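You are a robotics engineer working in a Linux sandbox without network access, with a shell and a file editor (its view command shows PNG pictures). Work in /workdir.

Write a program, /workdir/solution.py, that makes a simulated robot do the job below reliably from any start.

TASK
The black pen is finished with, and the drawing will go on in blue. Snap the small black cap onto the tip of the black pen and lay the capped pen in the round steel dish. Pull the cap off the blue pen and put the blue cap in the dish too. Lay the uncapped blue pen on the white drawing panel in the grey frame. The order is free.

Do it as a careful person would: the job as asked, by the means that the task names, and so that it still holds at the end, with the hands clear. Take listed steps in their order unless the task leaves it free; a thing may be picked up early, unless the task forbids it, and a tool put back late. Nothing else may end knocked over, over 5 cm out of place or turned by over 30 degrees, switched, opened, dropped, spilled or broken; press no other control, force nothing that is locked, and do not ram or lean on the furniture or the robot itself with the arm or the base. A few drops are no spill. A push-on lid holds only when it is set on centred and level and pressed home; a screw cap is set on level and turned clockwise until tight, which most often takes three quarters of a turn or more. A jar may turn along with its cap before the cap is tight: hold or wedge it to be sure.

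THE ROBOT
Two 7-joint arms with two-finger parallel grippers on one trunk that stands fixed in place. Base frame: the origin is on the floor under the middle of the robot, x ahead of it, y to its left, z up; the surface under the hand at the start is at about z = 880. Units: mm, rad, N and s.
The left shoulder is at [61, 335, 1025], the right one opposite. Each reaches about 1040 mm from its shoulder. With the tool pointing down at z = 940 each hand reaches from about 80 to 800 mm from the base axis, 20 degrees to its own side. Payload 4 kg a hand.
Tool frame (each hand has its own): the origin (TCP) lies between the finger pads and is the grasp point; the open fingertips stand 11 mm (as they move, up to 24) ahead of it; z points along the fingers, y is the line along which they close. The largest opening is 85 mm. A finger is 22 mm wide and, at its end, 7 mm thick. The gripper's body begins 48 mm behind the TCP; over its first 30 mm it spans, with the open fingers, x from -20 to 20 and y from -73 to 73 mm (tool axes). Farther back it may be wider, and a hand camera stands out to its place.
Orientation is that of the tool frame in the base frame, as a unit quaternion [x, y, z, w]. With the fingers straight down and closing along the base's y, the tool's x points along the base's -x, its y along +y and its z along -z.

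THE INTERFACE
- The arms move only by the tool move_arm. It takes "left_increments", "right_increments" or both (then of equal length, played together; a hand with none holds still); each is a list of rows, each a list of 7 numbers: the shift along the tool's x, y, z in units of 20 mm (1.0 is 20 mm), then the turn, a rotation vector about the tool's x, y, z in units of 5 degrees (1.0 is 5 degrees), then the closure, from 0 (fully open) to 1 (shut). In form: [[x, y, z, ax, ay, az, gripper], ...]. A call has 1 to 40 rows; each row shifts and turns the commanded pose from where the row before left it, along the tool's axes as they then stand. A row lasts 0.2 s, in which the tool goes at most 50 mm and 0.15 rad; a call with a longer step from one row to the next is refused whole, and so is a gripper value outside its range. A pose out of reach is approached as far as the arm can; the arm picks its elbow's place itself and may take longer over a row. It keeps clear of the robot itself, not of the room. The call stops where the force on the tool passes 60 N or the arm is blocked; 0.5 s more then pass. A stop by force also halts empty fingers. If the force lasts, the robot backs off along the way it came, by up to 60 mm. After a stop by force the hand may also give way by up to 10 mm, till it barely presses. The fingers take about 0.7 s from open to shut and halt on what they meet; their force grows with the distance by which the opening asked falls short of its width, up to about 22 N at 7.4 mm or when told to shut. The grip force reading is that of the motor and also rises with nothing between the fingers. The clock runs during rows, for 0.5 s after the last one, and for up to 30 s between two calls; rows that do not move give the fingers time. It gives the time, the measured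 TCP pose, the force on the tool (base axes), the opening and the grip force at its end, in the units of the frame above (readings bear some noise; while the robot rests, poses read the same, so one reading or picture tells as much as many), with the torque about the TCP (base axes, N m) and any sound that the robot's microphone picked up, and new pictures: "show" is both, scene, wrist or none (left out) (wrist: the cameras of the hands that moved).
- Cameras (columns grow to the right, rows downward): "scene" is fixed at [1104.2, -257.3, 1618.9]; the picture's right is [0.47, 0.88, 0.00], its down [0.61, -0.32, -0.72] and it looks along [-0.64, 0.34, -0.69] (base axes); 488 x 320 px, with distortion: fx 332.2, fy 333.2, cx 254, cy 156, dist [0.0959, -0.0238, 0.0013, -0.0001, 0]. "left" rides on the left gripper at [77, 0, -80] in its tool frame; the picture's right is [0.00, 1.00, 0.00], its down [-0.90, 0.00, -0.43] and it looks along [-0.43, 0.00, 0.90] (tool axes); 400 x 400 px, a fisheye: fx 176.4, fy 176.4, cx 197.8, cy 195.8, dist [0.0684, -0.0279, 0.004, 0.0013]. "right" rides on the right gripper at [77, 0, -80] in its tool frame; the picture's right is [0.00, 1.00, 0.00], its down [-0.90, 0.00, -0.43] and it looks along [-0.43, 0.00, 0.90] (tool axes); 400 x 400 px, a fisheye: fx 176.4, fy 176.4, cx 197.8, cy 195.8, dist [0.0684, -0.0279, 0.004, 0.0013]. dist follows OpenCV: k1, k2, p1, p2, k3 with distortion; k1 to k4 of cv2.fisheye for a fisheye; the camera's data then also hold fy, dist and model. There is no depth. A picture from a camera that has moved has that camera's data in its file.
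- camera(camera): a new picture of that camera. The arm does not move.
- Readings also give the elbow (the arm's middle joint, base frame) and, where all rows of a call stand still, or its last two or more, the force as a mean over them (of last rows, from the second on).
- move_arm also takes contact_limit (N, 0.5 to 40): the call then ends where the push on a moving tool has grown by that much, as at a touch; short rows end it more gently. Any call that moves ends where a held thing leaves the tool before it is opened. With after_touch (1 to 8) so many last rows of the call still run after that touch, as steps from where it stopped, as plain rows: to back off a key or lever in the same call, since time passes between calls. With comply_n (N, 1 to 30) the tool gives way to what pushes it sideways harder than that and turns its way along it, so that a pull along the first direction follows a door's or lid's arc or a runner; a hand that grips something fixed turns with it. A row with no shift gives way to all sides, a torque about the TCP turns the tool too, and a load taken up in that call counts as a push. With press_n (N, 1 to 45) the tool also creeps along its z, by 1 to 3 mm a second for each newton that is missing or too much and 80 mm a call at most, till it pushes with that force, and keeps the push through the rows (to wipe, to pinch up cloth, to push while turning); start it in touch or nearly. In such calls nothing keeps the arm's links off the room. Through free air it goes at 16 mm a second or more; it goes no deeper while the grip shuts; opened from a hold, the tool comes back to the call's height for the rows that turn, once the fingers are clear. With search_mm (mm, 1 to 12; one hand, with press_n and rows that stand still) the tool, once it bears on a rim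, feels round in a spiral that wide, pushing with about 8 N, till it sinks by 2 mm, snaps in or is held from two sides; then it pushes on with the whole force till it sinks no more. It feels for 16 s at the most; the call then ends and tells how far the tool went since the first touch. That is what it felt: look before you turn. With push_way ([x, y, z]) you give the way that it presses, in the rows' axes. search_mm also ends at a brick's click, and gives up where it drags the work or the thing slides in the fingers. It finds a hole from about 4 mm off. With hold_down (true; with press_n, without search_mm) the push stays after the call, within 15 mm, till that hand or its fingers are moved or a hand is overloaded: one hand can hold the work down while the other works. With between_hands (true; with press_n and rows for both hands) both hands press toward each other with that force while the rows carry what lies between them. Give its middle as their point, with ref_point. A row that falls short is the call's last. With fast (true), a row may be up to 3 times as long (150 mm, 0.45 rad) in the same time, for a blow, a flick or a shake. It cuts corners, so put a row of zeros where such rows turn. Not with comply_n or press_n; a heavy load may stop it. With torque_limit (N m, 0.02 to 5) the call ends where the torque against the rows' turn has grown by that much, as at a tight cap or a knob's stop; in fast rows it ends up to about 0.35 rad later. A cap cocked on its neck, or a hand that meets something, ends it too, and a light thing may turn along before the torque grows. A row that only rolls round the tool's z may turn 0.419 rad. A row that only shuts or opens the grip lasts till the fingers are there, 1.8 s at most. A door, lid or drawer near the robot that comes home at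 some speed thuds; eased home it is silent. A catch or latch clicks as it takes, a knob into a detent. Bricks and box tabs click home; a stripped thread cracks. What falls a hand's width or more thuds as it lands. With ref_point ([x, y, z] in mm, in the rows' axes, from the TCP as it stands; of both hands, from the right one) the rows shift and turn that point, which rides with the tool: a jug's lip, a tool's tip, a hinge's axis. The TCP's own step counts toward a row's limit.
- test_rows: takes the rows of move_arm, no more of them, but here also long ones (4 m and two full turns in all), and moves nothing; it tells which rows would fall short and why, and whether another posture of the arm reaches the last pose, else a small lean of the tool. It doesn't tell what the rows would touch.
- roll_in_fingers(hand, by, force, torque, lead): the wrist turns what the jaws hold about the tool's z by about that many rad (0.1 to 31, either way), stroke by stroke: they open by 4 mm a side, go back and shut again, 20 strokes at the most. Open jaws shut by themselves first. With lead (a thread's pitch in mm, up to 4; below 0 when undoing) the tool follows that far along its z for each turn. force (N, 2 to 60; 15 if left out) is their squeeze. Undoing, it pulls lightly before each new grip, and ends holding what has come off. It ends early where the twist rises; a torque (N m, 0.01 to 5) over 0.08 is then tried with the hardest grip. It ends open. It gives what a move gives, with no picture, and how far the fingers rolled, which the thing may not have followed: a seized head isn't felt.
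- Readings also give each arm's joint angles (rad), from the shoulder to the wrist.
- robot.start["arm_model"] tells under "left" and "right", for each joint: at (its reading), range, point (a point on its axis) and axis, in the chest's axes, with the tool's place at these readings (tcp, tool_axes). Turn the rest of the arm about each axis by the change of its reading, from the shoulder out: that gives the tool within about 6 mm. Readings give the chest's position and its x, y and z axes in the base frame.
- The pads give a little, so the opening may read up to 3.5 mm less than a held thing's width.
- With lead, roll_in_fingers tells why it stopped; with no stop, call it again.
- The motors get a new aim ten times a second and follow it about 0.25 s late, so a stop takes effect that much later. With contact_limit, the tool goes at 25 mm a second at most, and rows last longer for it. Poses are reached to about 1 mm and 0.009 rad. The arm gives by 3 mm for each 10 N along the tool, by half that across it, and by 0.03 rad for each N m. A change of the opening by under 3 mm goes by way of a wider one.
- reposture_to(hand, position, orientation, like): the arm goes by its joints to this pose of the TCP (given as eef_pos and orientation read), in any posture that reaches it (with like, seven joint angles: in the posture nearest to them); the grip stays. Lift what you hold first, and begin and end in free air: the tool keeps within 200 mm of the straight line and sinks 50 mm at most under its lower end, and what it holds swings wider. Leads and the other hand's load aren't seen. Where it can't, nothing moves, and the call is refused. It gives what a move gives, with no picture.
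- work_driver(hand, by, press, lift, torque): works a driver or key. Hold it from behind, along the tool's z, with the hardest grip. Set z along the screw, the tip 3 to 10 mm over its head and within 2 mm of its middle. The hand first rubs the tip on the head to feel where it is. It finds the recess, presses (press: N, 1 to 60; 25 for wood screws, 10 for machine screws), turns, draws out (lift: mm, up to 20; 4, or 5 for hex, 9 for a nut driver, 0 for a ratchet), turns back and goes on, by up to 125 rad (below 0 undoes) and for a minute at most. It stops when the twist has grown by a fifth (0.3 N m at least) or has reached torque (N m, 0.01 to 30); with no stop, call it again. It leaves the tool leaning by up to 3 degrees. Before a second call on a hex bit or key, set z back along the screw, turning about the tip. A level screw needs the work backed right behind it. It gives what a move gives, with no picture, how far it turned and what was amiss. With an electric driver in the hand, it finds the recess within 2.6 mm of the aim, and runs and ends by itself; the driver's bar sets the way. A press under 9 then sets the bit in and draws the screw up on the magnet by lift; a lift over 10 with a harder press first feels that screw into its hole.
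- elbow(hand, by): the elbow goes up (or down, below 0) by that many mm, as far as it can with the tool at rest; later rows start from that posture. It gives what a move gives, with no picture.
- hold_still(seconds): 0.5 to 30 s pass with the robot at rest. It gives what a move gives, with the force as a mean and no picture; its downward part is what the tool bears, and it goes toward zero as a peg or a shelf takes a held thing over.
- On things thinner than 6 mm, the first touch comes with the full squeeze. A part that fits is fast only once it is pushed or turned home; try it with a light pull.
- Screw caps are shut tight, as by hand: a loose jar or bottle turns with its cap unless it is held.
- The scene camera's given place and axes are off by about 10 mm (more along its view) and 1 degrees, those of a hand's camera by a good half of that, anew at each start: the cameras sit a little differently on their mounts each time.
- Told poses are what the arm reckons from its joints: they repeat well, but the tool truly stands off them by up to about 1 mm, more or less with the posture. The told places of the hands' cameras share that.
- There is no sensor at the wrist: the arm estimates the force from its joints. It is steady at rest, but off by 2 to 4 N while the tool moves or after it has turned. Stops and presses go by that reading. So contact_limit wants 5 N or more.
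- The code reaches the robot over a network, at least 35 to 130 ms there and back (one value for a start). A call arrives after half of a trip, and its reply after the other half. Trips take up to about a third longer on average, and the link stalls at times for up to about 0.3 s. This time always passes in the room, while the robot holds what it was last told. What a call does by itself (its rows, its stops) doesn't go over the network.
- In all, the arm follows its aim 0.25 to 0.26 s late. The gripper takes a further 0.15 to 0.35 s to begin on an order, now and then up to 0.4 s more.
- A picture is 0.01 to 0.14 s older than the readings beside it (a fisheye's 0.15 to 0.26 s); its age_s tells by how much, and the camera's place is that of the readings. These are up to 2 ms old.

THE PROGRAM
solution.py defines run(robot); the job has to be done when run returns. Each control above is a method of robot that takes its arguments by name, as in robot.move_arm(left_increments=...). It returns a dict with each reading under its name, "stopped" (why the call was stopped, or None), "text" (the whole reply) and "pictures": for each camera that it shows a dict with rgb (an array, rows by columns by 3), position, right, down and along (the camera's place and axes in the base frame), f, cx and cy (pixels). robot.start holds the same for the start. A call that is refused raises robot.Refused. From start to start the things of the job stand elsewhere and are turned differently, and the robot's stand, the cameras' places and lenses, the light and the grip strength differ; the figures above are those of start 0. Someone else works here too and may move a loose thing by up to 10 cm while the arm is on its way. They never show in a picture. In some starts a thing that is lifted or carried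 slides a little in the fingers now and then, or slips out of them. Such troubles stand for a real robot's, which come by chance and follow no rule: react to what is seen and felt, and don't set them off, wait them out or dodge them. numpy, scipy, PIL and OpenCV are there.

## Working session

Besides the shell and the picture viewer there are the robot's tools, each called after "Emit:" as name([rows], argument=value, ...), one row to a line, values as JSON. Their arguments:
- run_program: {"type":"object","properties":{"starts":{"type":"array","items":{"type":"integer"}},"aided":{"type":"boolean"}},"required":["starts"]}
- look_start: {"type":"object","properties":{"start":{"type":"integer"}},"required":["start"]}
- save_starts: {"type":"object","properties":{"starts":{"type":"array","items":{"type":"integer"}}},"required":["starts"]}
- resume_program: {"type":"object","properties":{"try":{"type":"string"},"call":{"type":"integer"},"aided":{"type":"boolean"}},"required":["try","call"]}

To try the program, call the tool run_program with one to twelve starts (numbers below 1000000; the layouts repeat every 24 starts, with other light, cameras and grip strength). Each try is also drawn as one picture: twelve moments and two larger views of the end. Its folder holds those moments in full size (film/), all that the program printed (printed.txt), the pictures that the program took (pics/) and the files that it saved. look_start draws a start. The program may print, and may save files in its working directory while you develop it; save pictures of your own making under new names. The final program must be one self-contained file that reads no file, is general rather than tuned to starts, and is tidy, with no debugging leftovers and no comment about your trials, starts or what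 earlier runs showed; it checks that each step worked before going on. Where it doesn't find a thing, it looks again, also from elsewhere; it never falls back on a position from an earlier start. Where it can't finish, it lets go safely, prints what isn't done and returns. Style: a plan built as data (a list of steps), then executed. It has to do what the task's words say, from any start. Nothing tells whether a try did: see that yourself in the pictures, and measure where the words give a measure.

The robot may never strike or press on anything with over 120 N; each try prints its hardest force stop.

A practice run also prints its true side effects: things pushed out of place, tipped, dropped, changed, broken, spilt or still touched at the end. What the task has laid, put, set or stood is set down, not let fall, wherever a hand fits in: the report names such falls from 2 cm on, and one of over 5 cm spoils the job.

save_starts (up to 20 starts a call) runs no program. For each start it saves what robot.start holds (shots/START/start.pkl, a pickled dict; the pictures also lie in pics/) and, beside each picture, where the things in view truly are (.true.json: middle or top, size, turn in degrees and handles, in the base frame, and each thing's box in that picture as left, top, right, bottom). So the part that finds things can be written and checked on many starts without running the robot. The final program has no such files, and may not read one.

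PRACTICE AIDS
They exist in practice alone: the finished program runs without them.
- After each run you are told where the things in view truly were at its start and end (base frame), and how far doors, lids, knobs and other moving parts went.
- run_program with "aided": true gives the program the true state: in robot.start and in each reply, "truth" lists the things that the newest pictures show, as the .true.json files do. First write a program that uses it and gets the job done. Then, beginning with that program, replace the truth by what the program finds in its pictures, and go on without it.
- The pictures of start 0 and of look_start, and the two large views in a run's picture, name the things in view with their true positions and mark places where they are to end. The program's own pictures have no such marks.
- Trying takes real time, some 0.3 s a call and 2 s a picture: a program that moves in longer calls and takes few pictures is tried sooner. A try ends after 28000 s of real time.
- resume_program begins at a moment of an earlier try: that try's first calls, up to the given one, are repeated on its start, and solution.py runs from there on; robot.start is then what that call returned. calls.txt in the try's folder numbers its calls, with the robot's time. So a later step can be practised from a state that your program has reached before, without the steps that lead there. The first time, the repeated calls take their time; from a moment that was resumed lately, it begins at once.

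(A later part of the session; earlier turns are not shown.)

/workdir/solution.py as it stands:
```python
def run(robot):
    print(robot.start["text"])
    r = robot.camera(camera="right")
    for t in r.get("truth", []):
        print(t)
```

View /workdir/view/slip241.png

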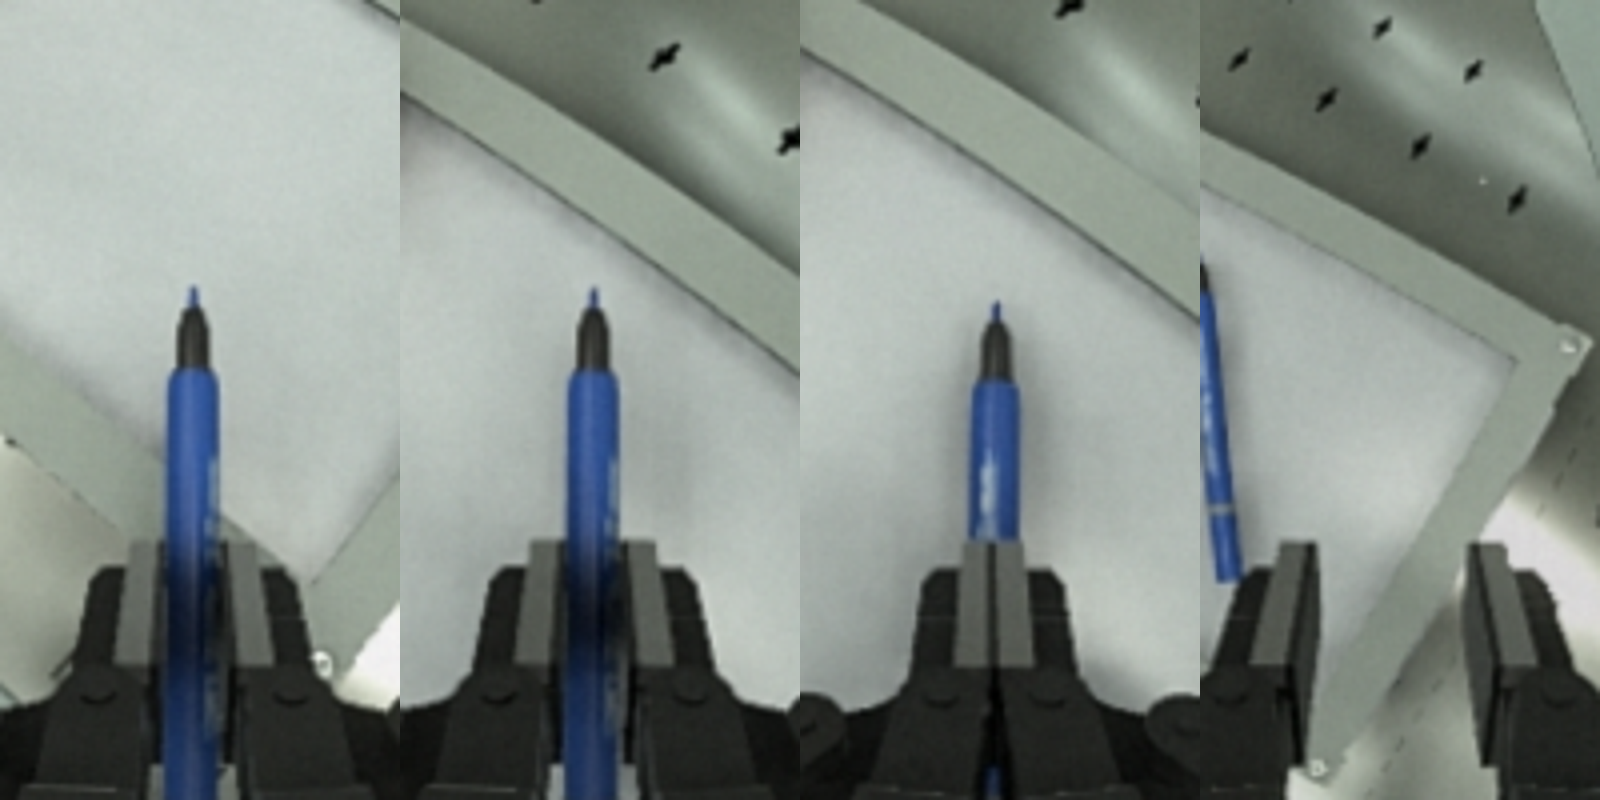

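Emit:
resume_program(try="027_start241", call=154)

```text
start 241: the program ran to its end; ended at 215 s after 1 calls; force stops 0; side effects: spare pen2 is still touched; picture: runs/029_start241/film.png
truly, at the start (base frame, mm): pen middle [459.0, 99.0, 885.0], turned -90.0 degrees; steel parts dish middle [306.0, 217.0, 901.0], turned -108.0 degrees; pen middle [458.0, -150.0, 886.0], turned -90.0 degrees; white drawing panel top [698.0, 174.0, 885.0], turned -90.0 degrees; wavy contour stand middle [619.0, 396.0, 1019.0], turned -135.0 degrees; wavy front clamp lever middle [591.0, 365.0, 894.0], turned to -0.0 degrees (shut 0.0, open 90.0); pen cap middle [400.0, -31.0, 893.0], turned -90.0 degrees; wavy rear clamp lever middle [641.0, 415.0, 894.0], turned to -0.0 degrees (shut 0.0, open 90.0); pen cap middle [521.0, -151.0, 885.0], turned -90.0 degrees; spiral contour stand middle [719.0, 446.0, 1029.0], turned -135.0 degrees; spiral front clamp lever middle [691.0, 415.0, 894.0], turned to -0.0 degrees (shut 0.0, open 90.0); drawing frame middle [700.0, 175.0, 883.0], turned -90.0 degrees; white drawing panel middle [698.0, 167.0, 884.0], turned -90.0 degrees; pen middle [709.0, 267.0, 894.0], turned 107.0 degrees; spiral rear clamp lever middle [741.0, 465.0, 894.0], turned to -0.0 degrees (shut 0.0, open 90.0)
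truly, at the end (base frame, mm): pen middle [306.0, 231.0, 915.0], turned 167.0 degrees; steel parts dish middle [306.0, 217.0, 901.0], turned -108.0 degrees; pen middle [701.0, 136.0, 910.0], turned -50.0 degrees; white drawing panel top [698.0, 174.0, 885.0], turned -90.0 degrees; white drawing panel middle [698.0, 167.0, 884.0], turned -90.0 degrees; drawing frame middle [700.0, 175.0, 883.0], turned -90.0 degrees; pen middle [709.0, 267.0, 894.0], turned 107.0 degrees; wavy contour stand middle [619.0, 396.0, 1019.0], turned -135.0 degrees; wavy front clamp lever middle [591.0, 365.0, 894.0], turned to -0.0 degrees (shut 0.0, open 90.0); pen cap middle [272.0, 220.0, 899.0], turned -90.0 degrees; wavy rear clamp lever middle [641.0, 415.0, 894.0], turned to -0.0 degrees (shut 0.0, open 90.0); spiral front clamp lever middle [691.0, 415.0, 894.0], turned to -0.0 degrees (shut 0.0, open 90.0); pen cap middle [305.0, 171.0, 902.0], turned 179.0 degrees; spiral contour stand middle [719.0, 446.0, 1029.0], turned -135.0 degrees; spiral rear clamp lever middle [741.0, 465.0, 894.0], turned to -0.0 degrees (shut 0.0, open 90.0); calibration angle middle [1035.0, 249.0, 880.0], turned -90.0 degrees
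truly, parts that move: wavy front clamp lever turns from 0 (shut) to 90 (open) degrees: -0 at the start, -0 to -0 on the way, -0 at the end; wavy rear clamp lever turns from 0 (shut) to 90 (open) degrees: -0 at the start, -0 to -0 on the way, -0 at the end; spiral front clamp lever turns from 0 (shut) to 90 (open) degrees: -0 at the start, -0 to -0 on the way, -0 at the end; spiral rear clamp lever turns from 0 (shut) to 90 (open) degrees: -0 at the start, -0 to -0 on the way, -0 at the end; pen drawer slides from 0 (shut) to 400 (open) mm: 0 at the start, 0 to 0 on the way, 0 at the end
time: 214.8
left_eef_pos: [400.2, 411.2, 1030.7]
left_orientation: [1.0, 0.0, -0.001, -0.004]
left_force: [3.1, 0.2, 0.5]
left_moment: [-0.09, 0.54, -0.27]
left_gripper_width: 24.4
left_grasp_force: 0.0
left_joint angles: [0.501, 0.147, 0.85, 1.799, -0.108, 1.246, 0.377]
left_elbow: [121.1, 304.9, 1440.0]
right_eef_pos: [695.0, 130.6, 935.0]
right_orientation: [0.901, 0.314, 0.282, -0.097]
right_force: [2.1, 0.0, 0.5]
right_moment: [-0.02, 0.11, -0.09]
right_gripper_width: 10.7
right_grasp_force: 41.0
right_joint angles: [0.691, 0.848, 0.169, 1.1, -0.272, 0.609, 0.229]
right_elbow: [306.9, -133.0, 1302.0]
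right joints allow a turn about the tool's z of: [3.665, -3.491]
chest position: [-0.1, 0.1, 1024.7]
chest axes: [[1.0, 0.0, 0.0], [0.0, 1.0, 0.0], [0.0, 0.0, 1.0]]
```

```bash
cd /workdir && python3 - <<'EOF'
from PIL import Image, ImageDraw
import glob
S=list(range(240,252))
im=Image.new('RGB',(1560,1040))
for i,s in enumerate(S):
    l=sorted(glob.glob(f'runs/027_start{s}/pics/*_left.png'))[-1]
    r=sorted(glob.glob(f'runs/027_start{s}/pics/*_right.png'))[-1]
    for k,f in enumerate((l,r)):
        a=Image.open(f).convert('RGB').crop((105,50,295,240)).resize((260,260),Image.BICUBIC)
        ImageDraw.Draw(a).text((4,4),str(s),fill=(255,255,0))
        im.paste(a,(520*(i%3)+260*k,260*(i//3)))
im.save('view/ends027.png')
EOF
```

```text
(no output)
```

View /workdir/view/ends027.png

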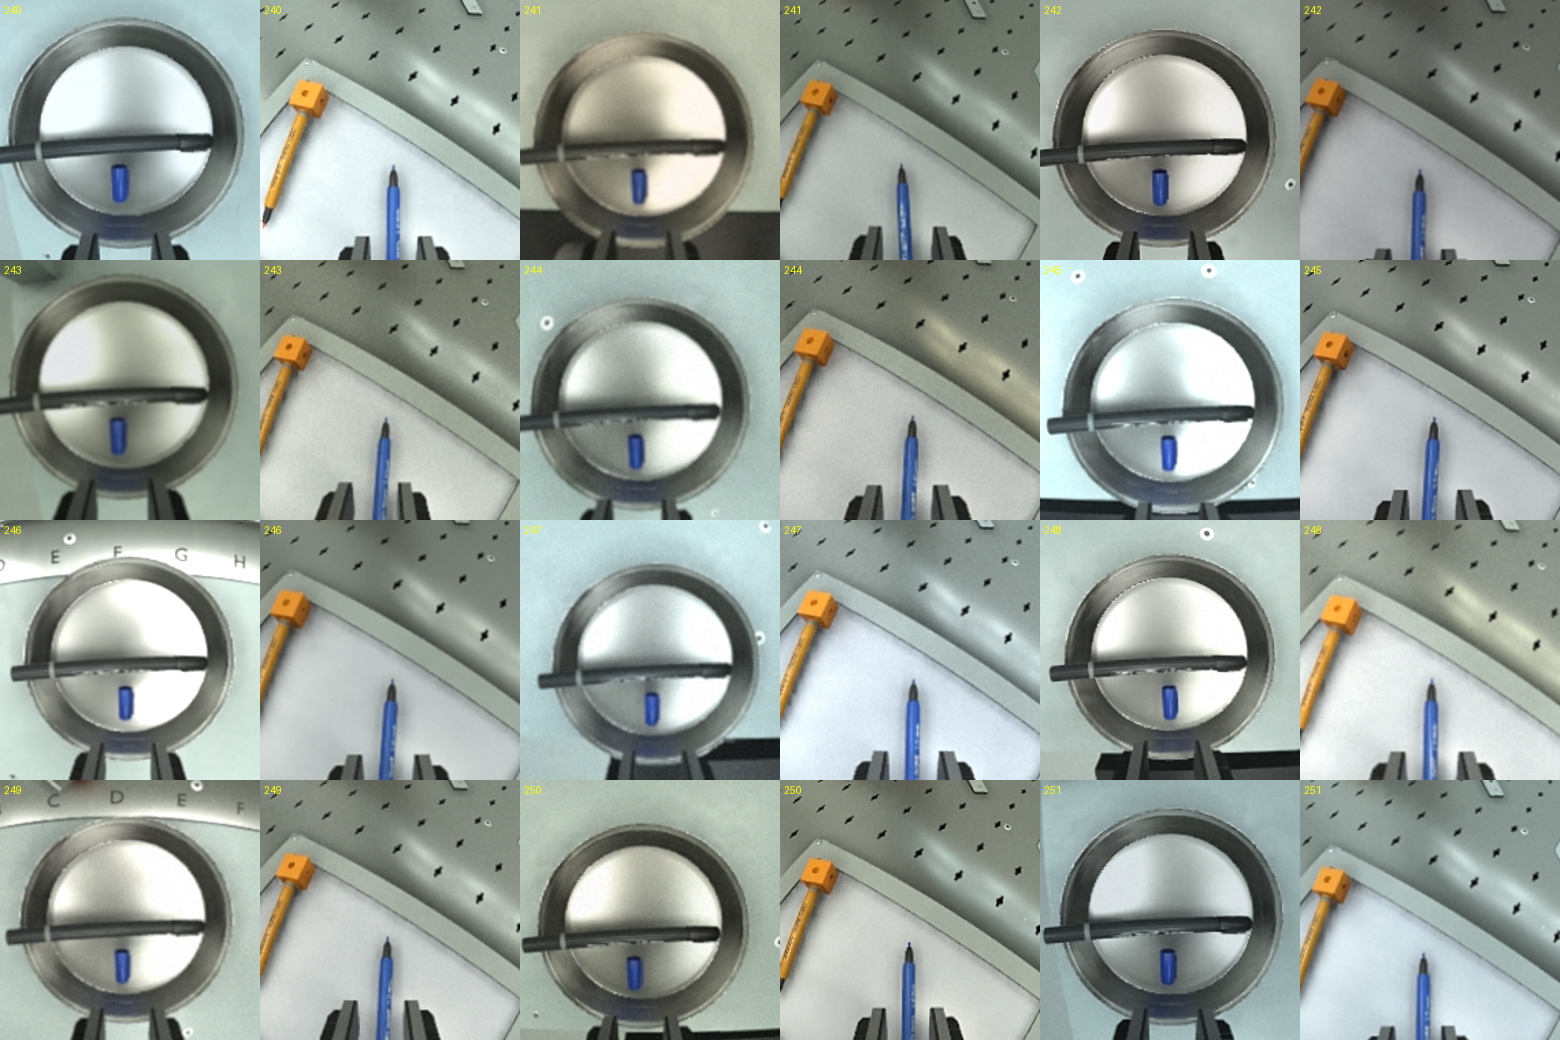

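```bash
cd /workdir && cp final_027.py solution.py && md5sum solution.py runs/027_start240/solution.py runs/026_start252/solution.py && python3 -m py_compile solution.py && wc -l solution.py && grep -nE "open\(|pickle|truth|json|print\(" solution.py; tail -n 6 solution.py
```

```text
f5ce9f4a6c3d260e48849e961ade80c6  solution.py
f5ce9f4a6c3d260e48849e961ade80c6  runs/027_start240/solution.py
f5ce9f4a6c3d260e48849e961ade80c6  runs/026_start252/solution.py
1154 solution.py
1136:        print(f"{step.name}: {setback}")
1154:    print("Not done: " + "; ".join(undone) if undone else "The job is done.")

def run(robot):
    plan = make_plan(Job(robot))
    execute(robot, plan)
    undone = [step.name for step in plan if not step.done()]
    print("Not done: " + "; ".join(undone) if undone else "The job is done.")
```

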